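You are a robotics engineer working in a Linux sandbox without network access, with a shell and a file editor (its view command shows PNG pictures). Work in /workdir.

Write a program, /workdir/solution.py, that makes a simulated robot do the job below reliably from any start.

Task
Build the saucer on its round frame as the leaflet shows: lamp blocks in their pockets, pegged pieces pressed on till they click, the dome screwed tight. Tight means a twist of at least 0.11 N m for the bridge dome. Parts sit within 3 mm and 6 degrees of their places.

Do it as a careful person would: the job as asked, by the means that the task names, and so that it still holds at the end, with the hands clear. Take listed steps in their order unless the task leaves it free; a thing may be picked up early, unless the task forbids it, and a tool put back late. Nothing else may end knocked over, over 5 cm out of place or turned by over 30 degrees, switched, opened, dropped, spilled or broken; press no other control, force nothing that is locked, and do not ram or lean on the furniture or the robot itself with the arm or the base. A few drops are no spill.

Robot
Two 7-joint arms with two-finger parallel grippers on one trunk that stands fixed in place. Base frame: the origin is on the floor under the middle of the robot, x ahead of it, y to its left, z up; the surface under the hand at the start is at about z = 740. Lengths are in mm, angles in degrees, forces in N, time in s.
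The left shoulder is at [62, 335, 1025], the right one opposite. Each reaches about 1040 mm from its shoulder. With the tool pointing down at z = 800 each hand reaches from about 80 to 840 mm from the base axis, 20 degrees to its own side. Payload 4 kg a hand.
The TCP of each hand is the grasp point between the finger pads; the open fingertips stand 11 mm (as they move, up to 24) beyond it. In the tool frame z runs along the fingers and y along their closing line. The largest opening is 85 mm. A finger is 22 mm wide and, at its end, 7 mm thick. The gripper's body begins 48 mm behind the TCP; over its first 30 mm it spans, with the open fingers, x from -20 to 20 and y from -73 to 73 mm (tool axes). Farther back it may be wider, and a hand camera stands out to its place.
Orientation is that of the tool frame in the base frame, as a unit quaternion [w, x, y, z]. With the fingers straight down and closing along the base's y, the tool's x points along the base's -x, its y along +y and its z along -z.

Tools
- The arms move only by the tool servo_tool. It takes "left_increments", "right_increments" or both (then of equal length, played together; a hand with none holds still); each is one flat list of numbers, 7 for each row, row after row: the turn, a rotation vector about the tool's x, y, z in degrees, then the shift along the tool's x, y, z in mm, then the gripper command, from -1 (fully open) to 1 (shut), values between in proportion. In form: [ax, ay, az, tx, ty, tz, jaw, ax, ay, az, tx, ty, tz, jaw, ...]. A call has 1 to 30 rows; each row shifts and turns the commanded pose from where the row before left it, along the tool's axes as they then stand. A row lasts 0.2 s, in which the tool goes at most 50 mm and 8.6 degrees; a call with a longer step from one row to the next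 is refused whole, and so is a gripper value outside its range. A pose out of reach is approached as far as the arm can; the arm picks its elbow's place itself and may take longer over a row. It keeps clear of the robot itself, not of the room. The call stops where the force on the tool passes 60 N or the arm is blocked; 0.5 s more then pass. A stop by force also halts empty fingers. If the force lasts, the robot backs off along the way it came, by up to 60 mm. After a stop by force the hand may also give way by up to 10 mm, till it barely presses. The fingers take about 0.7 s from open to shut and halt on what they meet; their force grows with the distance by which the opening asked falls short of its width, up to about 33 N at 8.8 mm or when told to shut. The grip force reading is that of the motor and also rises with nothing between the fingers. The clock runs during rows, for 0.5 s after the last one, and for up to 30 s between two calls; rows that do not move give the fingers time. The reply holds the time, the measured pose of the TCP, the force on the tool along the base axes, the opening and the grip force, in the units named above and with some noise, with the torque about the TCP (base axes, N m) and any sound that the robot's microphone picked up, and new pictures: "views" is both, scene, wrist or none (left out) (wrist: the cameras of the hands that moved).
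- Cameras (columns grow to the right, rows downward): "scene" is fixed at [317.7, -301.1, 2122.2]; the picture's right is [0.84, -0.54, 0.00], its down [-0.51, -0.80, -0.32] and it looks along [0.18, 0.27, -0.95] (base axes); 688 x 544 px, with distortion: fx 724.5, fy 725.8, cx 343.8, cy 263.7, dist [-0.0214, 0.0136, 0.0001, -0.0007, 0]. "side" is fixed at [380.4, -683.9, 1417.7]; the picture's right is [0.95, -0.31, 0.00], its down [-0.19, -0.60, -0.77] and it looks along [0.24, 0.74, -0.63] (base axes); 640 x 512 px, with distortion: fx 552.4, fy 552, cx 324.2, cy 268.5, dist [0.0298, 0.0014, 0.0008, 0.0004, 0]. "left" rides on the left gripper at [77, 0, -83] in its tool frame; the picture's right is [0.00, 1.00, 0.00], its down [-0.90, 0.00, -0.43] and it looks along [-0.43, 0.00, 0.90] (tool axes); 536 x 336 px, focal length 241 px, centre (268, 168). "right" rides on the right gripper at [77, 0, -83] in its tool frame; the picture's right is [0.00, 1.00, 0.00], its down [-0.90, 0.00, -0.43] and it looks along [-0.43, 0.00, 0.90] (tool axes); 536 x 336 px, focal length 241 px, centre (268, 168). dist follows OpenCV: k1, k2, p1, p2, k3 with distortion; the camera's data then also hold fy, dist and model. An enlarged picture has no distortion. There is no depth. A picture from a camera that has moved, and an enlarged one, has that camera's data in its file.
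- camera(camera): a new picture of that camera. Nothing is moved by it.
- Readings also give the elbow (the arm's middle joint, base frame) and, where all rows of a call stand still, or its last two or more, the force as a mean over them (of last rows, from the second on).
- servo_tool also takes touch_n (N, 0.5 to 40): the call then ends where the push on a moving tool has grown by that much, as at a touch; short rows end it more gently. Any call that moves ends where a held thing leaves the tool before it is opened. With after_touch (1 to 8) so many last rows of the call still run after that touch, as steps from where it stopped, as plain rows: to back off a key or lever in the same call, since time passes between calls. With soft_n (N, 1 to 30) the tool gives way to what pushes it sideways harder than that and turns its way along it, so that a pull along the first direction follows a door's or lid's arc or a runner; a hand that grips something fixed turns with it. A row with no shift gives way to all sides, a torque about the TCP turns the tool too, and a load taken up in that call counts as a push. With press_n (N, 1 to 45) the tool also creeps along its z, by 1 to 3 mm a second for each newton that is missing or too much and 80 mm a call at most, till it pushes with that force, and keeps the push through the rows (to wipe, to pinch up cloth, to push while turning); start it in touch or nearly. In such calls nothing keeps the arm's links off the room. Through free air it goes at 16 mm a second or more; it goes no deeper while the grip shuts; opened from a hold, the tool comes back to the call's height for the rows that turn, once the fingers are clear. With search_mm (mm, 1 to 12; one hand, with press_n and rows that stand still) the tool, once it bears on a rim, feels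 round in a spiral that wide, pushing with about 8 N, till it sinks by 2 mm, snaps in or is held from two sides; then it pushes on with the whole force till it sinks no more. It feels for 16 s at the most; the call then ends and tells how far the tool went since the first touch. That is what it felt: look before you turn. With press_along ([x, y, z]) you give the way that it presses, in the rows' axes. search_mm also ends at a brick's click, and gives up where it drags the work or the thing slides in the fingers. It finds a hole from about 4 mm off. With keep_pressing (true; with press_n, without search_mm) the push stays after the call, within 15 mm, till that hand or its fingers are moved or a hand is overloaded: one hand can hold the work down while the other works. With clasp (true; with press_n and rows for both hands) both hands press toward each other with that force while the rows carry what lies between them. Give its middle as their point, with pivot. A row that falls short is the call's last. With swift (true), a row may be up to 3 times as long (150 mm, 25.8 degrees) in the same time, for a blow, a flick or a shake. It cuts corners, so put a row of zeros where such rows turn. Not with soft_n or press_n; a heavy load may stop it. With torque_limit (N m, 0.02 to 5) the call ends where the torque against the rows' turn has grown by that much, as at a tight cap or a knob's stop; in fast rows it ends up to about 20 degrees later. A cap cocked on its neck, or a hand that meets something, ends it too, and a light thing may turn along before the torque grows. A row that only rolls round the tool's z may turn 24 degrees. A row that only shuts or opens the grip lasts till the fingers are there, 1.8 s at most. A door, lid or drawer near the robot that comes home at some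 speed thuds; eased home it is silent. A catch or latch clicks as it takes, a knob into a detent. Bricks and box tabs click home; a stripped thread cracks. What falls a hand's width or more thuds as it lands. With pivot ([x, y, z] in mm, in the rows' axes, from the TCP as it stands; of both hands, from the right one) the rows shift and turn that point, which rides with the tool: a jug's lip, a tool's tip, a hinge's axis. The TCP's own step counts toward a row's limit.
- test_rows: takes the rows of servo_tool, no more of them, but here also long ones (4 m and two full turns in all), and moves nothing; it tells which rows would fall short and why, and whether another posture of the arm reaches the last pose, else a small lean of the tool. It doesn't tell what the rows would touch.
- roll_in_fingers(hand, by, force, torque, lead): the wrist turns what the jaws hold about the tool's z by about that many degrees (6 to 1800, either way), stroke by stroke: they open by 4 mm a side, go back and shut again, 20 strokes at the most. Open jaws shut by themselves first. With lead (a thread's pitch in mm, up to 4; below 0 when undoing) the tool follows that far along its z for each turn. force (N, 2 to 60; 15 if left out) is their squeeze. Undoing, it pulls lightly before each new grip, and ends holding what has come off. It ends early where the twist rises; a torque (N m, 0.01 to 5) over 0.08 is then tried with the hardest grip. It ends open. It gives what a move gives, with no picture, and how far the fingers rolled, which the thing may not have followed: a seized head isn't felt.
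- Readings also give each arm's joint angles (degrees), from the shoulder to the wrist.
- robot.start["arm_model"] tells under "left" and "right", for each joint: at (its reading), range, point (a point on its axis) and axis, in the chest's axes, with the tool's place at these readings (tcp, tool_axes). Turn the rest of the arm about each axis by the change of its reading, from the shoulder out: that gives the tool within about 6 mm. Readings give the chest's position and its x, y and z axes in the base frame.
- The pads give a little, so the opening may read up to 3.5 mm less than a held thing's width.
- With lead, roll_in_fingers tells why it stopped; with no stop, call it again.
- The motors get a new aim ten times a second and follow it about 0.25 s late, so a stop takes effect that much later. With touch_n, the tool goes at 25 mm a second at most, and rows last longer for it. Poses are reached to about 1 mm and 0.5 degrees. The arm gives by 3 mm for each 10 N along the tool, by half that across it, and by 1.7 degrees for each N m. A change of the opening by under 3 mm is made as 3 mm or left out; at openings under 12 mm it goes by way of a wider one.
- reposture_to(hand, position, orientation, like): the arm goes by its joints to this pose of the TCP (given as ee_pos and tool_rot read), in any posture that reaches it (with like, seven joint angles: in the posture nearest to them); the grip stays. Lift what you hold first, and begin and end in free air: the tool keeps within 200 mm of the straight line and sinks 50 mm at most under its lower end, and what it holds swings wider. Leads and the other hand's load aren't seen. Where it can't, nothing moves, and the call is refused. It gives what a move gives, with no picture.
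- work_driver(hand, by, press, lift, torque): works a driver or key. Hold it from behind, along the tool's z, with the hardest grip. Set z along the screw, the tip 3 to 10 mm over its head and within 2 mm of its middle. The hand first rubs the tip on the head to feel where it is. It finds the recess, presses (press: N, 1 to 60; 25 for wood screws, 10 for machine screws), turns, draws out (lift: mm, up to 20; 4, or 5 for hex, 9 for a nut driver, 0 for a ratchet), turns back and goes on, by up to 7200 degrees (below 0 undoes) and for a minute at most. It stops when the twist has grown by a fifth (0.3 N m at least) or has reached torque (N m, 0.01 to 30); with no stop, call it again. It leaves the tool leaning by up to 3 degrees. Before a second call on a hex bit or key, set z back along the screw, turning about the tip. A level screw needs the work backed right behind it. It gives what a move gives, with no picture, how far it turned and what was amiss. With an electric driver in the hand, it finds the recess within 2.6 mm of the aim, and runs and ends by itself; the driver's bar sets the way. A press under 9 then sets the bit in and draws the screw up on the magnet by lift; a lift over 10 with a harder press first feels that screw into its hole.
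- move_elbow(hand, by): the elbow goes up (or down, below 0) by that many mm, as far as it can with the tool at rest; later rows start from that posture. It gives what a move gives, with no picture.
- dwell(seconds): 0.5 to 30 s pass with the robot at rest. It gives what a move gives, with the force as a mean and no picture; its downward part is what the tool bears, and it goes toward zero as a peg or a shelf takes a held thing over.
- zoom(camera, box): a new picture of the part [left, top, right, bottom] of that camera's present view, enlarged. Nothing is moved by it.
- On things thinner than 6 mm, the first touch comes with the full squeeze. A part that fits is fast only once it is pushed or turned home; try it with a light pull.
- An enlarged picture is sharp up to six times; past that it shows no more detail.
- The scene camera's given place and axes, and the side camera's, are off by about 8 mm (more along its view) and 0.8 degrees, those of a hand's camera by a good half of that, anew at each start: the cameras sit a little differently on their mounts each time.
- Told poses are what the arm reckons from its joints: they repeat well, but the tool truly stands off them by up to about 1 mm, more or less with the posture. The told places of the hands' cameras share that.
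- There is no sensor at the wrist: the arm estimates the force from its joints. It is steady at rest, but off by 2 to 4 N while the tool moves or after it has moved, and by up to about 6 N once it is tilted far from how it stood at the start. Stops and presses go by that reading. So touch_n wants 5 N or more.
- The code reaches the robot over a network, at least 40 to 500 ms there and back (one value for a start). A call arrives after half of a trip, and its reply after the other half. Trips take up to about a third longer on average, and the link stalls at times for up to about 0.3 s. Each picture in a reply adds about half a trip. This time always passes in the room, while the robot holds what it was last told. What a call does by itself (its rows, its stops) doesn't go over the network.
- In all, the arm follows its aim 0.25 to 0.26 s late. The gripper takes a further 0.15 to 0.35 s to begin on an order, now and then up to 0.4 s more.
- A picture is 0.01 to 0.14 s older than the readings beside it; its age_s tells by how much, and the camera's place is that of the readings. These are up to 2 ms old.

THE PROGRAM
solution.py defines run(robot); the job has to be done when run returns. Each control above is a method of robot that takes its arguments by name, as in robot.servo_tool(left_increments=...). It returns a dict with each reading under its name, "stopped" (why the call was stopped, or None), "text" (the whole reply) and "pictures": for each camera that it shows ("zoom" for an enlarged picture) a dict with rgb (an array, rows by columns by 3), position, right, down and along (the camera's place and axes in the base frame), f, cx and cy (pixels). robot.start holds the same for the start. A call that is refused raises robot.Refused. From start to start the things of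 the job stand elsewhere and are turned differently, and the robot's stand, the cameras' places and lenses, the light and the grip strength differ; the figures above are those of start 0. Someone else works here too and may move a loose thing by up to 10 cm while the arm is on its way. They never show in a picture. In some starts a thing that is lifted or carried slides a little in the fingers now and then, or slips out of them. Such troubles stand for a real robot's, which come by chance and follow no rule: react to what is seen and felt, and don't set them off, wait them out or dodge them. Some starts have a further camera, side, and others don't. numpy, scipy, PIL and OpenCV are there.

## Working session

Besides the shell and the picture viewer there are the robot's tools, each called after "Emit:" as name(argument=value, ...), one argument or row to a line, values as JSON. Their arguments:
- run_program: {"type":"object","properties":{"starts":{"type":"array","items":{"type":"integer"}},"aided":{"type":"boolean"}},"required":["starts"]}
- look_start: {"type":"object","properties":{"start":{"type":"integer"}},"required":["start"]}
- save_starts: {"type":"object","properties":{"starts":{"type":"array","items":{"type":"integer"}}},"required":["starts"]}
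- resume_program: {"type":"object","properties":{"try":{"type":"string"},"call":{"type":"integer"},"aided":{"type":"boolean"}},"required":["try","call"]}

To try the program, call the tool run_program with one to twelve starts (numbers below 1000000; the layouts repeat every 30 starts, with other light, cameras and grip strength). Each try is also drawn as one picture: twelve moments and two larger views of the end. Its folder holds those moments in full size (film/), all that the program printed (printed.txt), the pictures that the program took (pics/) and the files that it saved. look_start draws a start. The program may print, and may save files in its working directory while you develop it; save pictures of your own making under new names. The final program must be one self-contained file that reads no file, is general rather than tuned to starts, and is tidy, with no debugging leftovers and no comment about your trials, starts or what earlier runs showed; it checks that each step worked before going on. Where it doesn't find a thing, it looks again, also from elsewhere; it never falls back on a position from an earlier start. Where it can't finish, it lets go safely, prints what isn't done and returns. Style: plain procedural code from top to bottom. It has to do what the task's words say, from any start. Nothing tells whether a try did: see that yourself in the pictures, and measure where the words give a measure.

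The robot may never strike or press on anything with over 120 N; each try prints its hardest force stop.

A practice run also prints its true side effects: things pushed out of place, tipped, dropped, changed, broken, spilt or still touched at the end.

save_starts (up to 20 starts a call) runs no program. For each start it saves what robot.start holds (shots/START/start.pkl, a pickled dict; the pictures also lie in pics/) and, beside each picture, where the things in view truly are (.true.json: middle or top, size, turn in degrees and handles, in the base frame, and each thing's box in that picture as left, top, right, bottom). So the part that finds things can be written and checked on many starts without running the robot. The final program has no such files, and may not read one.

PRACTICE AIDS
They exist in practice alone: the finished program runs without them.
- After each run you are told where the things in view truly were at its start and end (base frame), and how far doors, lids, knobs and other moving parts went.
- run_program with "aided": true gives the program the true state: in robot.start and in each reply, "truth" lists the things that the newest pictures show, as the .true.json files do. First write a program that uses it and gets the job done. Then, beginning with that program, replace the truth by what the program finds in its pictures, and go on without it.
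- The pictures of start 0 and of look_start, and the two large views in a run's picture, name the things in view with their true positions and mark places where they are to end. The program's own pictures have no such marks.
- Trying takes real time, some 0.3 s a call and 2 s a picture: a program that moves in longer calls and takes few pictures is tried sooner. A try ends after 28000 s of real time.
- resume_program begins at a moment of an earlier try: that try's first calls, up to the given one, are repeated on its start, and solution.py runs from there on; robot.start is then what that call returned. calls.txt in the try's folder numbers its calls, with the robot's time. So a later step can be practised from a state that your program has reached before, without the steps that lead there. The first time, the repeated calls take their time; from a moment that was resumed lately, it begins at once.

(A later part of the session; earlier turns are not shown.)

```bash
cd /workdir && cat src/55_gripper.py src/60_fit.py src/65_search.py | grep -v '# dev$'
```

```text
# ---------------------------------------------------------------- the gripper's shape

def fingertip(opening):
    """How far the fingertips stand beyond the TCP."""
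    return np.sqrt(57.5 ** 2 - (opening / 2 - 5.7) ** 2) - 33


def gripper_boxes(opening):
    """The hand as boxes (lowest corner, highest corner) in the tool frame, from the fingertips upwards."""
    tip, pad = fingertip(opening), opening / 2
    finger = [[[-11, pad, tip - 20], [11, pad + 7.5, tip]],
              [[-13.5, pad, tip - 40], [13.5, pad + 15, tip - 20]],
              [[-19, pad, -78], [19, pad + 33, tip - 40]]]
    boxes = [[[a[0], min(s * a[1], s * b[1]), a[2]], [b[0], max(s * a[1], s * b[1]), b[2]]]
             for a, b in finger for s in (1, -1)]
    body = [[[-20, -pad - 1, -78], [20, pad + 1, -48]], [[-20, -68, -105], [20, 68, -60]],
            [[-58, -42, -125], [42, 42, -72]], [[-46, -46, -330], [46, 46, -125]]]
    cameras = [[[35, -16, -125], [104, 16, -74]], [[30, -48, -190], [82, 48, -125]]]
    return np.array(boxes + body + cameras, float)


def hand_points(opening):
    """Points all over the hand, in the tool frame."""
    points = []
    for low, high in gripper_boxes(opening):
        counts = np.ceil((high - low) / 10).astype(int)
        shares = np.argwhere(np.ones(counts + 1)) / counts
        points.append(low + (high - low) * shares[((shares == 0) | (shares == 1)).any(1)])
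    return np.concatenate(points)


# ---------------------------------------------------------------- fitting a solid's edges to pictures

def span_in_box(starts, rays, low, high):
    """The shares of their lengths at which rays enter and leave a box."""
    rays = np.where(np.abs(rays) < 1e-9, 1e-9, rays)
    a, b = (low - starts) / rays, (high - starts) / rays
    return np.maximum(np.minimum(a, b).max(-1), 0), np.minimum(np.maximum(a, b).min(-1), 1)


def behind(solid, pose, points, eye):
    """Which points a solid hides from the eye."""
    solid, starts = as_seen(solid, pose, eye), apply(inv(pose), points)
    rays = apply(inv(pose), eye) - starts
    enter, leave = span_in_box(starts, rays, solid["low"], solid["high"])
    hidden = leave > enter
    shares = enter[hidden, None] + (leave - enter)[hidden, None] * np.linspace(0, 1, 28) ** 1.5
    hidden[hidden] = contains(solid, starts[hidden, None] + shares[..., None] * rays[hidden, None]).any(1)
    return hidden


def in_sight(solid, pose, view, points, normals, others=()):
    """Which surface points lie in the picture, hidden neither by solids nor by the fingers."""
    eye = camera_pose(view)[:3, 3]
    pixels = project(view, points)
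    seen = ((pixels > 4) & (pixels < np.array(view["rgb"].shape[1::-1]) - 5)).all(1)
    starts = apply(inv(view["tool"]), points[seen])[:, None]
    boxes = gripper_boxes(view["gap"])[:8] + [[-1.2, -0.5, 0], [1.2, 0.5, 1.2]]
    enter, leave = span_in_box(starts, apply(inv(view["tool"]), eye) - starts, boxes[:, 0], boxes[:, 1])
    seen[seen] = (leave < enter).all(1)
    lifted = points + 1.75 * solid["cell"] * normals + 0.5 * units(eye - points)
    for other in [(solid, pose), *others]:
        seen[seen] = ~behind(*other, lifted[seen], eye)
    return seen


def facing_edges(solid, pose, towards):
    """The creases and outlines that face an eye: points, directions, outward normals and how clear they are."""
    edges = as_seen(solid, pose, towards)["edges"] @ pose[:3, :3].T
    points, directions, normals = edges[:, 0] + pose[:3, 3], edges[:, 1], edges[:, 2:]
    front = (normals * (towards - points)[:, None]).sum(2) > 0
    crease = (normals[:, 0] * normals[:, 1]).sum(1) < 0.85
    shown = (front[:, 0] != front[:, 1]) | (front[:, 0] & crease)
    normals = normals[shown] * front[shown, :, None]
    lit = normals[:, :, 2].max(1)
    clear = np.interp(lit, [0.2, 0.8], [0.3, 1.0])
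    return points[shown], directions[shown], units(normals.sum(1)), clear


def evenly(keep, stretches, most):
    """The numbers of some of the kept edges, evenly spread over their length."""
    lengths = np.linalg.norm(stretches, axis=1) * keep
    return np.nonzero(np.diff(np.floor(np.cumsum(lengths) / max(lengths.sum() / most, 1.0)), prepend=0))[0]


def visible_edges(solid, pose, view, others=(), most=700):
    points, directions, normals, clear = facing_edges(solid, pose, camera_pose(view)[:3, 3])
    keep = evenly(in_sight(solid, pose, view, points, normals, others), directions, most)
    return apply(inv(pose), points[keep]), units(directions[keep]) @ pose[:3, :3], clear[keep]


def smoothed(view, level):
    """The picture, made smaller by so many halvings."""
    if level not in view.setdefault("levels", {}):
        view["levels"][level] = cv2.pyrDown(smoothed(view, level - 1)) if level else cv2.GaussianBlur(
            view["rgb"].astype(np.float32), (0, 0), 0.7)
    return view["levels"][level]


def find_edges(view, pixels, normals, reach):
    """Looks along each normal for the nearest clear edge.  Gives its offset in pixels and its strength."""
    level = int(np.clip(np.log2(reach / 4.5), 0, 3))
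    scale = 2 ** level
    offsets = np.arange(-np.ceil(2 * reach / scale) - 2, np.ceil(2 * reach / scale) + 3) / 2
    line = pixels[:, None] / scale + offsets[:, None] * normals[:, None]
    beside = 1.3 * normals[:, None, ::-1] * [1, -1]
    colours = sum(cv2.remap(smoothed(view, level), (line + side * beside).astype(np.float32), None,
                            cv2.INTER_CUBIC, borderMode=cv2.BORDER_REPLICATE) for side in (-1, 0, 1)) / 3
    slope = np.linalg.norm(colours[:, 2:] - colours[:, :-2], axis=2)
    before, here, after, offsets = slope[:, :-2], slope[:, 1:-1], slope[:, 2:], offsets[2:-2] * scale
    strength = np.where((here >= before) & (here > after), here / (here + 15), 0)
    best = np.arange(len(pixels)), np.argmax(strength * np.exp(-0.5 * (offsets / reach) ** 2), 1)
    fine = 0.25 * scale * (before[best] - after[best]) / np.minimum(before[best] - 2 * here[best] + after[best], -1e-6)
    return offsets[best[1]] + np.clip(fine, -scale / 4, scale / 4), strength[best]


def edge_rows(solid, pose, view, edges, reach):
    """For each edge point: how a motion of the solid shifts it, its miss (both in mm) and its strength."""
    camera = camera_pose(view)
    points = apply(pose, edges[0])
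    pixels = project(view, points)
    normals = units((project(view, points + 0.1 * edges[1] @ pose[:3, :3].T) - pixels)[:, ::-1] * [1, -1])
    local = apply(inv(camera), points)
    size = np.maximum(local[:, 2], 20) / view["f"]
    pull = np.c_[normals, -(normals * local[:, :2]).sum(1) / np.maximum(local[:, 2], 20)] @ camera[:3, :3].T
    offsets, strength = find_edges(view, pixels, normals, np.clip(reach / size.mean(), 1.6, 50))
    levers = np.radians(np.cross(points - apply(pose, solid["centre"]), pull))
    return np.c_[pull, levers], offsets * size, strength, size.mean()


def nudged(solid, pose, step):
    return shift(step[:3]) @ about(apply(pose, solid["centre"]), step[3:]) @ pose


def fit(solid, pose, views, reaches=(5, 3, 2, 1, 0.5), doubt=(10, 10, 10, 15, 15, 15), others=(), axes=np.eye(4)):
    """Moves a solid till its edges lie on those of the pictures.

    The search for edges narrows through the reaches.  The doubt tells how far the given pose may be off,
    along and about the given axes.  Gives the pose, the share of the edges that were met, and the information matrix.
    """
    weigh = np.kron(np.eye(2), axes[:3, :3]) / doubt
    prior, start = weigh @ weigh.T, pose
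    met, information = 0.0, prior
    for reach in reaches:
        seen = [(view, visible_edges(solid, pose, view, others)) for view in views]
        seen = [(view, edges) for view, edges in seen if len(edges[0]) > 8]
        if not seen:
            return pose, 0.0, prior
        clear = np.concatenate([edges[2] for _, edges in seen])
        for _ in range(2):
            rows = [edge_rows(solid, pose, view, edges, reach) for view, edges in seen]
            J, miss, strength = (np.concatenate([row[i] for row in rows]) for i in range(3))
            pixel = np.concatenate([np.full(len(row[1]), row[3]) for row in rows])
            spread = np.maximum(reach / 3, 0.5 * pixel + 0.05)
            gone = np.r_[apply(pose, solid["centre"]) - apply(start, solid["centre"]), rotvec(pose @ inv(start))]
            step = np.zeros(6)
            for softness in (2, 1.5, 1, 1):
                close = 1 / (1 + ((miss - J @ step) / (softness * spread)) ** 2)
                weights = 0.15 * clear * strength ** 2 * (close / spread) ** 2
                information = J.T @ (weights[:, None] * J) + prior
                step = np.linalg.solve(information, J.T @ (weights * miss) - prior @ gone)
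            pose = nudged(solid, pose, step)
        hits = np.minimum(1.6 * strength, 1) * np.exp(-((miss - J @ step) / (pixel + 0.25)) ** 2)
        met = hits @ clear / clear.sum()
    return pose, met, information


def around(pose, mm):
    """A pose, and others in a ring about it."""
    return [pose] + [shift(polar(mm, angle)) @ pose for angle in range(0, 360, 45)]


def looks_alike(solid, A, B, views):
    """Whether two poses differ in little but their distance from the cameras."""
    a, b = apply(A, solid["centre"]), apply(B, solid["centre"])
    sights = [unit(a - camera_pose(view)[:3, 3]) for view in views]
    return np.linalg.norm(np.cross(b - a, sights), axis=1).max() < 1.2 and distance(A, B)[1] < 4


def best_fit(solid, starts, views, *arguments, **options):
    """Fits from the first start.  Unless that is very good, a different and clearly better fit replaces it."""
    first = fit(solid, starts[0], views, *arguments, **options)
    others = [fit(solid, start, views, *arguments, **options) for start in starts[1:] if first[1] < 0.85]
    better = [other for other in others
              if other[1] > first[1] + 0.08 and not looks_alike(solid, first[0], other[0], views)]
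    return max([first] + better, key=lambda result: result[1])


# ---------------------------------------------------------------- finding a solid in pictures

def tints(rgb):
    rgb = np.log(rgb.astype(np.float32) + 4)
    return np.stack([rgb[..., 0] - rgb[..., 1], rgb[..., 2] - rgb[..., 1], np.log(np.exp(rgb).mean(-1))], -1)


def colour_cast(views):
    """How far a camera's tints are off, judged by the mat."""
    pixels = np.concatenate([tints(view["rgb"][::4, ::4]).reshape(-1, 3) for view in views])[:, :2]
    return np.median(pixels[pixels[:, 0] < -0.22], 0) - TINTS["mat"][:2]


def true_tints(view, rgb):
    """Tints without the camera's cast, and brightness against that of the mat."""
    if "cast" not in view:
        pixels = tints(view["rgb"][::4, ::4]).reshape(-1, 3) - [*S["cast"][view["hand"]], 0]
        shades = np.where(pixels[:, 0] < -0.22, 0, np.where(pixels[:, 1] < -0.25, 0.33, 0.5))
        mat = pixels[:, 0] < -0.22
        lit = mat if mat.mean() > 0.1 else pixels[:, 2] > np.median(pixels[:, 2]) - 0.5
        view["cast"] = np.array([*S["cast"][view["hand"]], np.median((pixels[:, 2] - shades)[lit])], np.float32)
    return tints(rgb) - view["cast"]


def likeness(values, colour):
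    """How well tints agree with a colour, from 0 to 1."""
    a, b, spread_a, spread_b, dark, bright = TINTS[colour]
    off = np.maximum(dark - values[..., 2], 0) + np.maximum(values[..., 2] - bright, 0)
    return np.exp(-np.hypot((values[..., 0] - a) / spread_a, (values[..., 1] - b) / spread_b) ** 3 - (off / 0.2) ** 2)


def ground(view, pixels, z):
    """Where the rays of pixels meet a level plane."""
    camera = camera_pose(view)
    pixels = np.asarray(pixels, float)
    rays = np.concatenate([(pixels - view["centre"]) / view["f"], 1 + 0 * pixels[..., :1]], -1) @ camera[:3, :3].T
    return camera[:3, 3] + rays * (camera[2, 3] - z) / np.maximum(-rays[..., 2:], 0.5)


def level_view(view, grid, cell):
    """The true tints that a picture shows on a grid of points, its colours there, and where it shows them."""
    pixels = project(view, grid).astype(np.float32)
    size = np.linalg.norm(camera_pose(view)[2, 3] - grid[0, 0, 2]) / view["f"]
    level = int(np.clip(np.log2(cell / size), 0, 3))
    rgb = cv2.remap(smoothed(view, level), pixels / 2 ** level, None, cv2.INTER_LINEAR, borderMode=cv2.BORDER_REPLICATE)
    return true_tints(view, rgb), rgb, ((pixels > 1) & (pixels < np.array(view["rgb"].shape[1::-1]) - 2)).all(-1)


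def level_grid(low, high, cell, z):
    x, y = np.meshgrid(np.arange(low[0], high[0], cell), np.arange(low[1], high[1], cell), indexing="ij")
    return np.stack([x, y, z + 0 * x], -1)


def covered(view, grid, points):
    """Where a thing, given by some points, and a margin around it hide a level grid from a camera."""
    eye, corner = camera_pose(view)[:3, 3], grid[0, 0]
    points = points[points[:, 2] < eye[2] - 40]
    cell, mask = grid[1, 0, 0] - corner[0], np.zeros(grid.shape[:2], np.uint8)
    if len(points):
        cells = (eye + (points - eye) * (eye[2] - corner[2]) / (eye[2] - points[:, 2:]) - corner) / cell
        outline = cv2.convexHull(np.round(cells[:, 1::-1]).astype(np.int32))
        cv2.polylines(cv2.fillConvexPoly(mask, outline, 1), [outline], True, 1, int(16 / cell))
    return mask > 0


def plan(view, cell):
    """A picture redrawn as from straight above, with a blurred map of the directions of its edges."""
    if cell not in view.setdefault("plans", {}):
        corners = ground(view, [[0, 0], [WIDTH, 0], [0, HEIGHT], [WIDTH, HEIGHT]], S["table"] + 20)
        grid = level_grid(corners.min(0), corners.max(0), cell, S["table"] + 20)
        values, rgb, shown = level_view(view, grid, cell)
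        shown &= ~covered(view, grid, S["leaflet"])
        gx, gy = (cv2.Sobel(rgb, -1, *order) / 8 for order in ((0, 1), (1, 0)))
        xx, yy, xy = (gx * gx).sum(2), (gy * gy).sum(2), (gx * gy).sum(2)
        field = np.stack([yy - xx, -2 * xy], -1) * (shown / (xx + yy + 15 ** 2))[..., None]
        view["plans"][cell] = {"corner": grid[0, 0].copy(), "tints": values, "shown": shown,
                               "field": 1.5 * cv2.GaussianBlur(field.astype(np.float32), (0, 0), 1.0)}
    return view["plans"][cell]


def upper_spots(solid, pose, sees):
    """The spots of a solid that face up and are seen, by their colours."""
    solid = as_seen(solid, pose, 1e6 * UP)
    points, normals = apply(pose, solid["spots"][:, 0]), solid["spots"][:, 1] @ pose[:3, :3].T
    keep = normals[:, 2] > 0.6
    keep[keep] = sees(points[keep], normals[keep])
    groups = {COLOURS[c]: points[keep & (solid["colours"] == c)] for c in np.unique(solid["colours"][keep])}
    return {colour: group[::len(group) // 40 + 1] for colour, group in groups.items() if len(group) > 2}


def template(solid, lie):
    """What a solid that lies a certain way shows from straight above."""
    pose = lie @ shift(-solid["centre"])

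    def sees(points, normals):
        return ~behind(solid, pose, points + 0.7 * normals + 0.5 * UP, 1e4 * UP)

    points, stretches, normals, clear = facing_edges(solid, pose, 1e4 * UP)
    keep = evenly((clear > 0.6) & sees(points, normals), stretches, 30 + 2 * solid["size"])
    return {"pose": pose, "edges": points[keep], "angles": np.degrees(np.arctan2(*stretches[keep, 1::-1].T)),
            "spots": upper_spots(solid, pose, sees), "top": points[keep, 2].mean(),
            "foot": apply(pose, solid["points"])[:, 2].min()}


def possible_lies(name):
    """The ways that a thing may lie, as turns from upright.  One that has fallen may be on its side or its back."""
    if name == "lamp":
        return [turn([0, pitch, 0]) @ turn([roll, 0, 0])
                for roll, pitch in ((0, 0), (45, 0), (90, 0), (0, 38), (90, 38), (0, 90))]
    if name == "wedge":
        sides = [turn([side * roll, 0, 0]) @ yaw(-side * 11.5) for side in (1, -1) for roll in (45, 90, 125, 155)]
        return [np.eye(4), turn([180, 0, 0])] + sides
    leans = {"beacon": [45, 90], "dome": [18, 33], "tower": [16], "board": [28, 48]}.get(name, [])
    if name in S["dropped"]:
        leans = leans + [90, 150, 180]
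    return [np.eye(4)] + [turn(polar(lean, axis)) for lean in leans
                          for axis in ([90] if name in ROUND or lean == 180 else range(0, 360, 90))]


def guesses(name, view, allowed):
    """Rough poses of a thing in one picture, each with a score.  allowed tells where its middle may be."""
    solid = S["solids"][name]
    cell = 1.0 if solid["size"] < 25 else 2.0 if solid["size"] < 100 else 2.5
    flat, eye, found = plan(view, cell), camera_pose(view)[:3, 3], []
    if "templates" not in solid:
        solid["templates"] = [template(solid, lie) for lie in possible_lies(name)]
    colours = {colour: (likeness(flat["tints"], colour) * flat["shown"]).astype(np.float32)
               for colour in {colour for shape in solid["templates"] for colour in shape["spots"]}}
    grid = flat["corner"] + np.pad(cell * np.indices(flat["shown"].shape).transpose(1, 2, 0), [(0, 0), (0, 0), (0, 1)])
    for shape in solid["templates"]:
        scale = (eye[2] - S["table"] - 20) / (eye[2] - S["table"] - 8 - shape["top"] + shape["foot"]) / cell
        likely = flat["shown"].copy()
        for colour, spots in shape["spots"].items():
            width = 2 * int(scale * np.hypot(*spots[:, :2].T).max()) + 3
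            wanted = 0.25 * min(solid["areas"][colour] * scale ** 2, 0.5 * width ** 2)
            if name != "frame" or colour == "grey":
                likely &= cv2.boxFilter(colours[colour], -1, (width, width), normalize=False) > wanted
        cells = np.argwhere(likely)[allowed(grid[likely])]
        stride = int(np.sqrt(len(cells) / 1500)) + 1
        cells = cells[(cells % stride == 0).all(1)]
        if not len(cells):
            continue
        rim = int(scale * solid["size"]) + 2
        rows = flat["shown"].shape[1] + 2 * rim
        starts = (cells + rim) @ [rows, 1]
        field = np.pad(flat["field"][..., 0] + 1j * flat["field"][..., 1], rim).ravel()
        maps = {colour: np.pad(colours[colour], rim).ravel() for colour in shape["spots"]}
        angles = np.arange(0, 360, min(12, 200 * cell / solid["size"]))
        angles = angles[:1] if name in ROUND and abs(shape["pose"][2, 2]) > 0.999 else angles
        scores = np.zeros((len(angles), len(cells)))
        for i, angle in enumerate(angles):
            def places(points):
                return starts[:, None] + np.round(scale * apply(yaw(angle), points)[:, :2]).astype(int) @ [rows, 1]

            wave = np.exp(-2j * np.radians(shape["angles"] + angle)).astype(np.complex64)
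            scores[i] = (field[places(shape["edges"])] @ wave).real / len(wave)
            scores[i] += np.mean([maps[colour][places(spots)].mean(1) for colour, spots in shape["spots"].items()], 0)
        for _ in range(8 if name == "lamp" else 2):
            i, k = np.unravel_index(np.argmax(scores), scores.shape)
            pose = stood(solid, yaw(angles[i]) @ shape["pose"], shape["top"], eye, grid[tuple(cells[k])])
            found.append((scores[i, k], pose))
            near = np.hypot(*(cells - cells[k]).T) * cell < 0.6 * solid["size"]
            scores[np.ix_(np.abs(wrap(angles - np.array(angles[i]))) < (999 if name == "lamp" else 40), near)] = 0
    return found


def support(points):
    """The height of the mat or the table under points."""
    return S["table"] + MAT * on_mat(points)


def over_frame(points):
    """How high the frame, as far as it is built, stands over the mat under points."""
    solid = S["solids"]["frame"]
    return np.maximum(solid["top"][cells_of(solid, apply(inv(S["frame"]), points))], 0) if "frame" in S else 0.0


def stood(solid, pose, top, eye, through):
    """Stands a centred solid on what is under it so that its top, seen from the eye, shows at a given point."""
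    position = through
    for _ in range(2):
        points = apply(shift(*position[:2], 0) @ pose, solid["points"][::5])
        low = points[:, 2] < points[:, 2].min() + 3
        raised = 0 if solid is S["solids"]["frame"] else np.percentile(over_frame(points[low]), 80)
        z = support(points[low]).mean() + raised - points[:, 2].min()
        position = eye + (through - eye) * (z + top - eye[2]) / (through[2] - eye[2]) - top * UP
    return shift(position) @ pose


def colours_met(solid, pose, views, others=()):
    """How well the pictures show a solid's colours where they belong, from 0 to 1."""
    shares = {}
    for view in views:
        spots = upper_spots(solid, pose, lambda points, normals: in_sight(solid, pose, view, points, normals, others))
        for colour, points in spots.items():
            u, v = np.round(project(view, points)).astype(int).T
            shares.setdefault(colour, []).extend(likeness(true_tints(view, smoothed(view, 0)[v, u]), colour))
    return np.mean([np.mean(share) for share in shares.values()]) if shares else 0.0


def showing(views, solid, pose, most=3):
    """The pictures that show a solid's middle, those from steepest above first."""
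    centre, half = apply(pose, solid["centre"]), np.array([WIDTH, HEIGHT]) / 2
    views = [view for view in views if (np.abs(project(view, centre) - half) < half).all()]
    return sorted(views, key=lambda view: unit(centre - camera_pose(view)[:3, 3])[2])[:most]


def mark_showing(name, pose, view):
    """How squarely a thing's marked end faces a camera, and how clearly the mark shows there."""
    on, beside, way, weights = MARKS[name]
    points, normal = apply(pose, [*on, *beside]), pose[:3, :3] @ way
    if not in_sight(S["solids"][name], pose, view, points, np.tile(normal, (len(points), 1))).all():
        return 0.0, 0.0
    pixels = project(view, points[None]).astype(np.float32)
    values = tints(cv2.remap(smoothed(view, 0), pixels, None, cv2.INTER_LINEAR))[0] @ weights
    facing = unit(camera_pose(view)[:3, 3] - points.mean(0)) @ normal
    return facing, np.median(values[len(on):]) - values[:len(on)].mean()


def right_way_up(name, pose, views):
    """An outline may fit two ways.  The marked end shows its mark in some picture, the other end in none."""
    poses = pose, pose @ about(S["solids"][name]["centre"], [180, 0, 0])
    sights = [(*mark_showing(name, poses[face], view), face) for face in (0, 1) for view in views]
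    _, clearness, face = max(sights, key=lambda sight: sight[1] * min(sight[0], 0.4))
    return poses[face if clearness > 0.1 else 1 - max(sights)[2]]


def lookalikes(name, pose):
    """Other poses in which a thing has much the same outline."""
    if name == "beacon":
        return [about(apply(pose, S["solids"][name]["centre"]), angle * UP) @ pose for angle in (60, 90, 120)]
    return [pose @ yaw(angle) for angle in range(40, 360, 40) if name == "board"]


def levelled(solid, pose, most):
    """A pose set exactly level, where the thing leans only so many degrees and its middle is carried.

    A small thing, whose distance the pictures tell poorly, is also set close on what carries it.
    """
    axis = max((sign * pose[:3, i] for i in range(3) for sign in (1, -1)), key=lambda axis: axis[2])
    points = apply(pose, [solid["centre"], *solid["points"]])
    heights = support(points) + over_frame(points)
    if angle_between(axis, UP) > most or heights[0] < heights.max() and not on_post(points[0]):
        return pose
    pose = about(points[0], unit(np.cross(axis, UP)) * angle_between(axis, UP)) @ pose
    above = apply(pose, solid["points"])[:, 2].min() - heights[0]
    if solid["size"] < 20 and abs(above) < 5.5 and not on_frame(points[0]):
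        pose = shift(0, 0, np.clip(above, -1.5, 1.5) - above) @ pose
    return pose


def sunk(solid, pose):
    """The share of a solid that would lie inside the frame."""
    points = apply(pose, solid["points"])
    heights = over_frame(points)
    return np.mean((heights > 0) & (points[:, 2] < S["frame"][2, 3] + heights - 2))


def refined(name, pose, views, reaches=(6, 4, 3, 2, 1)):
    """How well the pictures agree with a rough pose once it is fitted to them, and that pose."""
    solid = S["solids"][name]
    views = showing(views, solid, pose)
    near_frame = name != "frame" and on_frame(apply(pose, solid["centre"]), 30)
    others = [(S["solids"]["frame"], S["frame"])] if near_frame else []
    scale = np.clip(solid["size"] / 30, 0.6, 1)
    pose, met, _ = fit(solid, pose, views, [scale * reach for reach in reaches], (5, 5, 4, 12, 12, 12), others)
    if name in MARKS and views:
        pose, met, _ = fit(solid, right_way_up(name, pose, views), views, [0.5], others=others)
    return (2 * met + colours_met(solid, pose, views, others)) / 3 - (sunk(solid, pose) if others else 0), pose


def all_lies(name):
    """Turns from upright that cover every way in which a thing may come to rest."""
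    step, lies = np.clip(np.degrees(15 / S["solids"][name]["size"]), 15, 25), []
    for pitch in np.linspace(0, 180, int(180 / step) + 1):
        count = 1 if name in ROUND else int(360 / step * np.sin(np.radians(pitch))) + 1
        lies += [turn([0, pitch, 0]) @ yaw(360 * i / count) for i in range(count)]
    return lies


def plan_reader(view, cell, colours):
    """A function that reads a plan's edges or the likeness of a colour at points of any height."""
    flat, eye = plan(view, cell), camera_pose(view)[:3, 3]
    maps = {colour: (likeness(flat["tints"], colour) * flat["shown"]).astype(np.float32) for colour in colours}
    x, y, z = (eye - flat["corner"]) / cell
    to_cells = np.array([[0, -z, y], [-z, 0, x], [0, 0, 1]]) @ shift(-eye)[:3]
    return lambda what, points: cv2.remap(maps.get(what, flat["field"]), cv2.perspectiveTransform(points, to_cells),
                                          None, cv2.INTER_LINEAR)


def tumbled_guesses(thing, views, reach):
    """Rough poses of a thing near its last place, whichever way up it rests on what is there.  The best come first."""
    solid, centre, found = solid_of(thing), middle(thing), []
    cell = 1.0 if solid["size"] < 25 else 2.0
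    places = level_grid(centre - reach, centre + reach, cell + 1, 0.0).reshape(-1, 3)
    places = places[np.hypot(*(places - centre)[:, :2].T) < reach].astype(np.float32)
    around_it = level_grid(centre - 2 * reach - 60, centre + 2 * reach + 60, 2.0, 0.0).reshape(-1, 3)
    under = relief(np.concatenate([obstacles(thing), around_it + support(around_it)[:, None] * UP]), 4, 1)
    readers = [plan_reader(view, cell, solid["areas"]) for view in views]
    for lie in all_lies(thing["name"]):
        shape, options = template(solid, lie), []
        body = apply(shape["pose"], solid["points"][::len(solid["points"]) // 50])
        for angle in np.arange(0, 360, min(18, 300 * cell / solid["size"])):
            def at_places(points):
                return places[:, None] + apply(yaw(angle), points).astype(np.float32)

            places[:, 2] = (under(at_places(body)) - body[:, 2]).max(1) - cell
            wave = polar(1, 2 * (shape["angles"] + angle))[:, :2].ravel()
            edges = at_places(shape["edges"])
            scores = sum(read("edges", edges).reshape(len(places), -1) @ wave.astype(np.float32) for read in readers)
            scores = scores / len(shape["edges"]) + sum(
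                read(colour, at_places(spots[::3])).mean(1) / len(shape["spots"]) / 2
                for colour, spots in shape["spots"].items() for read in readers)
            options.append((scores.max(), shift(places[np.argmax(scores)]) @ yaw(angle) @ shape["pose"]))
        found += sorted(options, key=lambda option: -option[0])[:3]
    return [pose for _, pose in sorted(found, key=lambda guess: -guess[0])]


def search(name, views, allowed, tries, alike):
    """The poses at which the pictures may show a thing, the best first, each with its agreement.

    So many guesses are tried in all, and so many at one place.
    """
    solid, places, found = S["solids"][name], [], []
    for score, pose in sorted((g for view in views for g in guesses(name, view, allowed)), key=lambda guess: -guess[0]):
        place = apply(pose, solid["centre"])
        near = sum(np.hypot(*(place - other)[:2]) < 0.8 * solid["size"] for other in places)
        if score > 0.45 and len(places) < tries and near < alike:
            places.append(place)
            found.append(refined(name, pose, views))
    found = [(score, pose) for score, pose in found if allowed(apply(pose, [solid["centre"]]))[0]]
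    return sorted(found, key=lambda entry: -entry[0])
```

```bash
cd /workdir && cat src/70_survey.py | grep -v '# dev$'
```

```text
# ---------------------------------------------------------------- the table

def mosaic(views, z, hidden=()):
    """The tints of the whole table on a level grid, each from the picture that looks steepest on it.

    What no picture shows is left blank, and so are hidden things, each given by its points.
    """
    grid = level_grid((200, -720), (1000, 720), 2.0, z)
    values, nearest = np.full(grid.shape, np.nan, np.float32), np.full(grid.shape[:2], np.inf)
    for view in views:
        seen, _, shown = level_view(view, grid, 2.0)
        for points in hidden:
            seen[covered(view, grid, points)] = np.nan
        off = np.where(shown, np.linalg.norm(grid - camera_pose(view)[:3, 3], axis=2), np.inf)
        values[off < nearest] = seen[off < nearest]
        nearest = np.minimum(off, nearest)
    return grid, values


def large_patches(mask, cells):
    labels = ndimage.label(mask)[0]
    return mask & (np.bincount(labels.ravel()) > cells)[labels]


def find_mat(views):
    grid, values = mosaic(views, S["table"] + MAT)
    green = large_patches(ndimage.binary_opening(likeness(values, "mat") > 0.4, iterations=2), 1500)
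    if not green.any():
        raise Failed("the mat was not found")
    centre, size, angle = cv2.minAreaRect(grid[green][:, :2].astype(np.float32))
    if abs(wrap(angle, 180)) > 45:
        size, angle = size[::-1], angle + 90
    S["mat"] = {"pose": shift(*centre, S["table"] + MAT) @ yaw(wrap(angle, 180)), "half": np.array(size) / 2 + 1.5}


def see_mat(views, thing):
    """Measures the mat's edge next to a thing.  The opposite edge stays where it is."""
    mat, hiding = S["mat"], [(solid_of(thing), thing["pose"])]
    solid = build([block([(*mat["half"], -MAT), (*mat["half"], 0)], "mat")], cell=1.2)
    starts = [shift(mm, mm, 0) @ mat["pose"] for mm in (0, -2.5, 2.5)]
    pose, met, _ = max((fit(solid, start, views, (3, 2, 1), (2, 2, 0.3, 0.01, 0.01, 0.02), hiding) for start in starts),
                       key=lambda result: result[1])
    place = apply(inv(mat["pose"]), middle(thing))[:2]
    gone = (inv(mat["pose"]) @ pose)[:2, 3] * (np.abs(place) > mat["half"] - solid_of(thing)["size"] - 15)
    if met > 0.5:
        mat.update(pose=mat["pose"] @ shift(*gone / 2, 0), half=mat["half"] + np.sign(place) * gone / 2)


def on_mat(points, margin=0.0):
    return (np.abs(apply(inv(S["mat"]["pose"]), points)[..., :2]) < S["mat"]["half"] + margin).all(-1)


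def on_frame(points, margin=0.0):
    return np.linalg.norm(points[..., :2] - S["frame"][:2, 3], axis=-1) < 118 + margin


def on_post(point):
    return on_frame(point, 7 - 118)


def solid_of(thing):
    return S["solids"][thing["name"]]


def middle(thing):
    return apply(thing["pose"], solid_of(thing)["centre"])


def loose_points(ignored=None):
    return [apply(thing["pose"], solid_of(thing)["points"]) for thing in S["loose"] if thing is not ignored]


def obstacles(ignored=None):
    """Points on all that is known to stand on the table, except for one loose thing."""
    points = loose_points(ignored) + [S["leaflet"]]
    if "frame" in S:
        points += [apply(S["frame"], S["solids"]["frame"]["points"][::2]),
                   apply(S["mat"]["pose"], block([(*S["mat"]["half"], 0)], "mat")["rings"][0])]
    return np.concatenate(points)


def find_leaflet(views):
    """Finds the foot of the leaflet behind the mat.  Keeps points on its face, which leans back.

    Unless the bare table shows beside an end, it is taken to go on there to its full width.
    """
    grid, values = mosaic(views, S["table"])
    beyond = apply(inv(S["mat"]["pose"]), grid)[..., 0] > S["mat"]["half"][0] + 20
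    paper = ndimage.binary_closing(beyond & (likeness(values, "cream") > 0.3), iterations=2)
    paper = large_patches(ndimage.binary_opening(paper), 900)
    columns = np.nonzero(paper.any(0))[0]
    if len(columns) < 40:
        return
    foot = grid[paper.argmax(0)[columns], columns]
    lines = [(foot[i], unit(foot[i + len(foot) // 4] - foot[i])) for i in range(0, 3 * len(foot) // 4, 4)]
    near = max((np.abs(np.cross(foot - at, along)[:, 2]) < 4 for at, along in lines), key=np.sum)
    foot = max(np.split(foot[near], np.nonzero(np.diff(foot[near, 1]) > 50)[0] + 1), key=len)
    centre = foot.mean(0)
    along = np.linalg.svd(foot - centre)[2][0]
    along *= np.sign(along[1])
    seen, ends = (foot - centre) @ along, []
    for way, end in ((-1, seen.min()), (1, seen.max())):
        beside = np.linalg.norm(grid - (centre + (end + 30 * way) * along + 12 * np.cross(along, UP)), axis=2) < 10
        bare = (likeness(values[beside], "wood") > 0.3).sum() > 60
        ends.append(end + way * (10 if bare else max(LEAFLET - np.ptp(seen), 10)))
    a, b = np.meshgrid(np.arange(*ends, 8), np.arange(0, 300, 8))
    S["leaflet"] = centre + a.reshape(-1, 1) * along + b.reshape(-1, 1) * apply(turn(25 * along), UP)


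def parking(hand):
    return placed(yaw(180) @ DOWN, [340, 400 if hand == "left" else -400, S["table"] + 250])


def park(hand):
    travel(hand, parking(hand), S["table"] + 150, opening=85)
    S["busy"].discard(hand)


def other_hand(hand):
    return HANDS[hand == "left"]


def use(hand):
    """Takes the other hand out of the way."""
    if other_hand(hand) in S["busy"]:
        park(other_hand(hand))
    S["busy"].add(hand)


def overview(hand, low):
    """Pictures of a hand's half of the table from high above, or from lower down and other places."""
    side, views = 1 if hand == "left" else -1, []
    stations = [(680, side * 230, 400, 25.5), (440, side * 230, 400, 25.5), (400, side * 230, 400, 0)]
    if low:
        x, y = S["mat"]["pose"][:2, 3] if "mat" in S else (520, 0)
        stations = [(max(x + ahead, 460), y + side * out, 290, lean)
                    for out in (70, 330) for ahead, lean in ((-90, 0), (-30, 25.5), (130, 25.5))]
    use(hand)
    for x, y, height, lean in stations:
        camera = placed(yaw(180) @ turn([0, lean, 0]) @ DOWN @ MOUNT, [x, y, S["table"] + height])
        travel(hand, camera @ inv(MOUNT), rest=3, opening=85)
        views += [picture(hand, box) for box in ([0, 10, 290, 192], [246, 10, 536, 192])]
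    park(hand)
    return views


def adjust_mount(hand, views):
    """Corrects a camera's mount and the frame's pose together, so that all pictures show the frame in one place."""
    solid, rows, misses = S["solids"]["frame"], [], []
    for view in views:
        camera = camera_pose(view)
        starts = around(S["frame"], 9) + [shift(far * camera[:3, 2]) @ S["frame"] for far in (-14, 14)]
        pose, met, information = best_fit(solid, starts, [view], (7, 5, 3, 2, 1, 0.5), (10, 10, 10, 1, 1, 2))
        if met < 0.6:
            continue
        centre = apply(pose, solid["centre"])
        lever = np.radians(np.cross(camera[:3, :3].T, centre - camera[:3, 3]).T)
        J = np.block([[camera[:3, :3], lever, -np.eye(3), np.zeros((3, 3))],
                      [np.zeros((3, 3)), camera[:3, :3], np.zeros((3, 3)), -np.eye(3)]])
        noise = np.linalg.inv(information) + np.diag([0.2, 0.2, 0.2, 0.05, 0.05, 0.05]) ** 2
        weigh = np.linalg.cholesky(np.linalg.inv(noise)).T
        rows.append(weigh @ J)
        misses.append(weigh @ np.r_[apply(S["frame"], solid["centre"]) - centre, rotvec(S["frame"] @ inv(pose))])
    count = len(rows)
    rows.append(np.diag(1 / np.array([5, 5, 7, 0.5, 0.5, 0.5, 20, 20, 3, 0.1, 0.1, 5])))
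    step = np.linalg.lstsq(np.concatenate(rows), np.concatenate(misses + [np.zeros(12)]), rcond=None)[0]
    S["mount"][hand] = S["mount"][hand] @ shift(step[:3]) @ turn(step[3:6])
    S["frame"] = nudged(solid, S["frame"], step[6:])
    return count


def calibrate(hand):
    """Finds how a hand's camera sits on its mount, from pictures of the frame taken from several sides."""
    aim, views = S["frame"][:3, 3] + 35 * unit((S["arms"][hand]["shoulder"] - S["frame"][:3, 3]) * [1, 1, 0]), []
    for facing, lean, roll, far in ((180, 25.5, 0, 250), (180, -5, 0, 215), (100, 0, 0, 215), (100, 30, 0, 235),
                                    (180, 10, 22, 225), (180, 10, -22, 225), (260, 30, 0, 235), (260, 0, 0, 215)):
        travel(hand, leaned_into_reach(hand, about(aim, [roll, 0, 0]) @ looking(aim, far, facing, lean), aim), rest=3)
        views.append(picture_of(hand, [aim], 85))
    park(hand)
    if adjust_mount(hand, views) < 4:
        adjust_mount(hand, views)
    if adjust_mount(hand, views) < 4:
        raise Failed("the frame could not be measured")


def vacant(ignored=None):
    """A test for points of the work area where no known thing lies."""
    things = cKDTree(np.concatenate(loose_points(ignored) + [np.zeros((1, 3))])[:, :2])
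    pockets = [apply(S["frame"] @ step["seat"], S["pieces"]["lamp"][0]["rings"][0])
               for step in S["steps"] if step["name"] == "lamp" and step["done"]]
    fixed = cKDTree(np.concatenate(pockets + [S["leaflet"], np.zeros((1, 3))])[:, :2])

    def test(points):
        behind_front = apply(inv(S["mat"]["pose"]), points)[:, 0] > -S["mat"]["half"][0] - APRON
        return (on_mat(points, WALL - 10) & behind_front & (things.query(points[:, :2], distance_upper_bound=5)[0] > 4)
                & (fixed.query(points[:, :2], distance_upper_bound=10)[0] > 9))

    return test


def forget(thing):
    S["loose"] = [other for other in S["loose"] if other is not thing]


def viewpoints(hand, centre, far, facing):
    """Two tool poses from which a point shows from above and from one side, or none if the hand has no room."""
    poses = []
    for lean in (25.5, -3):
        for roll in (0, 15, -15, 30, -30):
            options = [about(centre, [roll, 0, 0]) @ looking(centre, far, facing + turned, lean)
                       for turned in (0, 60, -60, 100, -100, 180)]
            options = [leaned_into_reach(hand, T, centre) for T in options]
            options = [T for T in options if clearance(T, 85, S["leaflet"]) > 19 and comfortable(hand, T)]
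            if options:
                break
        else:
            return []
        sights = [(T @ MOUNT)[:3, 2] for T in poses + options]
        poses.append(max(options, key=lambda T: min(angle_between(sights[0], (T @ MOUNT)[:3, 2]), 22 * len(poses))))
    return poses


def close_views(thing, margin=22):
    """Two close pictures of a thing, by the nearer hand if it has room."""
    centre, size = middle(thing), solid_of(thing)["size"]
    lying = thing["name"] in MARKS and 45 < tilt(thing["pose"]) < 135
    facing = 180 + lying * wrap(heading(thing["pose"][:3, 2]), 180)
    spans = {hand: np.linalg.norm(centre - S["arms"][hand]["shoulder"]) - 90 * (hand in S["busy"]) for hand in HANDS}
    views = []
    for hand in sorted(HANDS, key=spans.get):
        for T in viewpoints(hand, centre, 175 + size / 2, facing):
            use(hand)
            travel(hand, T, S["table"] + 110, rest=3, opening=85)
            views.append(picture_of(hand, [centre], size + margin))
        if views:
            break
    return views


def best_match(thing, views, reach):
    """The pose near its last place at which some pictures show a thing best, and how well.

    If the usual lies fit only in part, or the thing has fallen, all lies are tried.
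    """
    name, centre, free = thing["name"], middle(thing), vacant(thing)
    others = relief(np.concatenate(loose_points(thing) + [np.zeros((1, 3))]), 4, 3)

    def bettered(best, poses):
        for score, pose in sorted((refined(name, pose, views) for pose in poses), key=lambda entry: -entry[0]):
            place = apply(pose, solid_of(thing)["centre"])
            if score > best[0] + 0.02 and place[2] > others(place):
                return score, pose
        return best

    found = search(name, views, lambda points: free(points) & (np.hypot(*(points - centre)[:, :2].T) < reach), 8, 8)
    best = max(found + [refined(name, thing["pose"], views)], key=lambda entry: entry[0])
    best = bettered(best, lookalikes(name, best[1]))
    if views and (best[0] < 0.85 if name in S["dropped"] else 0.45 < best[0] < 0.76):
        tumbled = bettered(best, tumbled_guesses(thing, views, reach)[:80])
        tumbled = bettered(tumbled, lookalikes(name, tumbled[1]))
        best = tumbled if tumbled[0] > 0.72 else best
    return best


def inspect(thing, fallen=False):
    """Looks at a loose thing closely and brings its pose up to date.  Tells whether it is there."""
    name, solid, centre = thing["name"], solid_of(thing), middle(thing)
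    reach = 50 if fallen else 28
    views = close_views(thing, reach - 6)
    score, pose = best_match(thing, views, reach)
    if score < (0.72 if solid["size"] > 25 and on_frame(apply(pose, solid["centre"]), 20) else 0.62):
        return False
    pose = levelled(solid, fit(solid, pose, views, (1, 0.5), (1, 1, 1, 3, 3, 3))[0], 15 if name == "dome" else 5)
    if name in ROUND:
        pose = pose @ yaw(heading(-pose[2, :3]) if tilt(pose) > 3 else -heading(pose[:3, 0]))
    thing["pose"] = pose
    if on_mat(centre, solid["size"] + 12) and not on_mat(centre, -solid["size"]):
        see_mat(views, thing)
    return True


def missing(name):
    return sum(step["name"] == name for step in steps_left()) - sum(thing["name"] == name for thing in S["loose"])


def find_kind(name, views, fallen, doubted):
    """Adds the things of one name to the loose ones, from the table or from the frame.

    What the pictures leave in doubt is looked at closely.  The places where that showed nothing are added to a list.
    """
    free = vacant()
    found = search(name, views, lambda points: free(points) & (on_frame(points) == fallen), 6 + 4 * missing(name), 4)
    most = len(doubted) + 2
    for score, pose in found:
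        thing = {"name": name, "pose": pose, "troubles": 0}
        place = middle(thing)
        if not missing(name) or score < 0.4 or len(doubted) == most:
            break
        if vacant()(place[None])[0] and all(np.linalg.norm(place - other) > 20 for other in doubted):
            if (score > 0.7 and name != "lamp" and not fallen) or inspect(thing):
                S["loose"].append(thing)
            else:
                doubted.append(place)


def odd_places(views):
    """The middles of the patches that are neither mat nor table nor a known thing, the largest first."""
    known = loose_points() + [S["leaflet"], apply(S["frame"], S["solids"]["frame"]["points"])]
    grid, values = mosaic(views, S["table"] + MAT, known)
    odd = (likeness(values, "mat") < 0.05) & (likeness(values, "wood") < 0.05) & on_mat(grid, WALL - 25)
    odd &= apply(inv(S["mat"]["pose"]), grid)[..., 0] > -S["mat"]["half"][0] - 30
    labels, count = ndimage.label(ndimage.binary_closing(ndimage.binary_opening(odd, np.ones((3, 3))), iterations=5))
    patches = sorted((grid[labels == label + 1] for label in range(count)), key=len, reverse=True)
    return [patch.mean(0) for patch in patches]


def find_at(name, place, fallen=False):
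    """Looks closely for a missing thing at a place, and adds it to the loose ones if it is there."""
    thing = {"name": name, "pose": shift(place - S["solids"][name]["centre"]), "troubles": 0}
    if missing(name) and (fallen or vacant()(place[None])[0]) and inspect(thing, fallen):
        S["loose"].append(thing)


def find_parts(views):
    """Makes the list of loose things anew: by their shapes, then at odd patches, and last on the frame."""
    S["loose"], doubted = [], {name: [] for name in KIT}
    for name in 2 * KIT:
        if missing(name):
            find_kind(name, views, False, doubted[name])
    for place, name in itertools.product(odd_places(views)[:4], KIT):
        find_at(name, place)
    for name in KIT:
        if missing(name):
            find_kind(name, views, True, doubted[name])
    all_over = apply(S["frame"], [25 * UP, *polar(85, range(0, 360, 45), 25)])
    for name, place in itertools.product(sorted(S["dropped"]), all_over):
        find_at(name, place, fallen=True)


def find_frame(views):
    """Fits each guess to its own picture, as the cameras may not be measured yet.  It may be off by some ribs."""
    solid, found = S["solids"]["frame"], []
    rough = [(*guess, view) for view in views for guess in guesses("frame", view, lambda points: on_mat(points, -20))]
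    for _, pose, view in sorted(rough, key=lambda guess: -guess[0])[:4]:
        starts = [shift(far * unit(pose[:3, 3] - camera_pose(view)[:3, 3])) @ pose for far in (0, -15, 15)]
        pose = max((fit(solid, start, [view], (10, 7, 5, 3, 2, 1), (10, 10, 15, 0.5, 0.5, 5)) for start in starts),
                   key=lambda result: result[1])[0]
        found += [refined("frame", pose @ yaw(56 * ribs), [view], (3, 2, 1)) for ribs in range(-3, 4)]
    score, pose = max(found, key=lambda entry: entry[0], default=(0, None))
    if score < 0.5:
        raise Failed("the frame was not found")
    S["frame"] = shift(*pose[:2, 3], S["table"] + MAT) @ yaw(heading(pose[:3, 0]))


def look_over(low=False):
    """Finds the frame and all loose things again."""
    views = overview("left", low) + overview("right", low)
    find_frame(views)
    find_parts(views)


def survey(low):
    """The first look at the table, in which the cameras' mounts are measured too."""
    views = overview("left", low) + overview("right", low)
    S["cast"] = {hand: colour_cast([view for view in views if view["hand"] == hand]) for hand in HANDS}
    find_mat(views)
    find_frame(views)
    for hand in HANDS:
        calibrate(hand)
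    S["table"] = S["frame"][2, 3] - MAT
    for view in views:
        view.pop("plans", None)
    find_mat(views)
    find_leaflet(views)
    find_parts(views)
```

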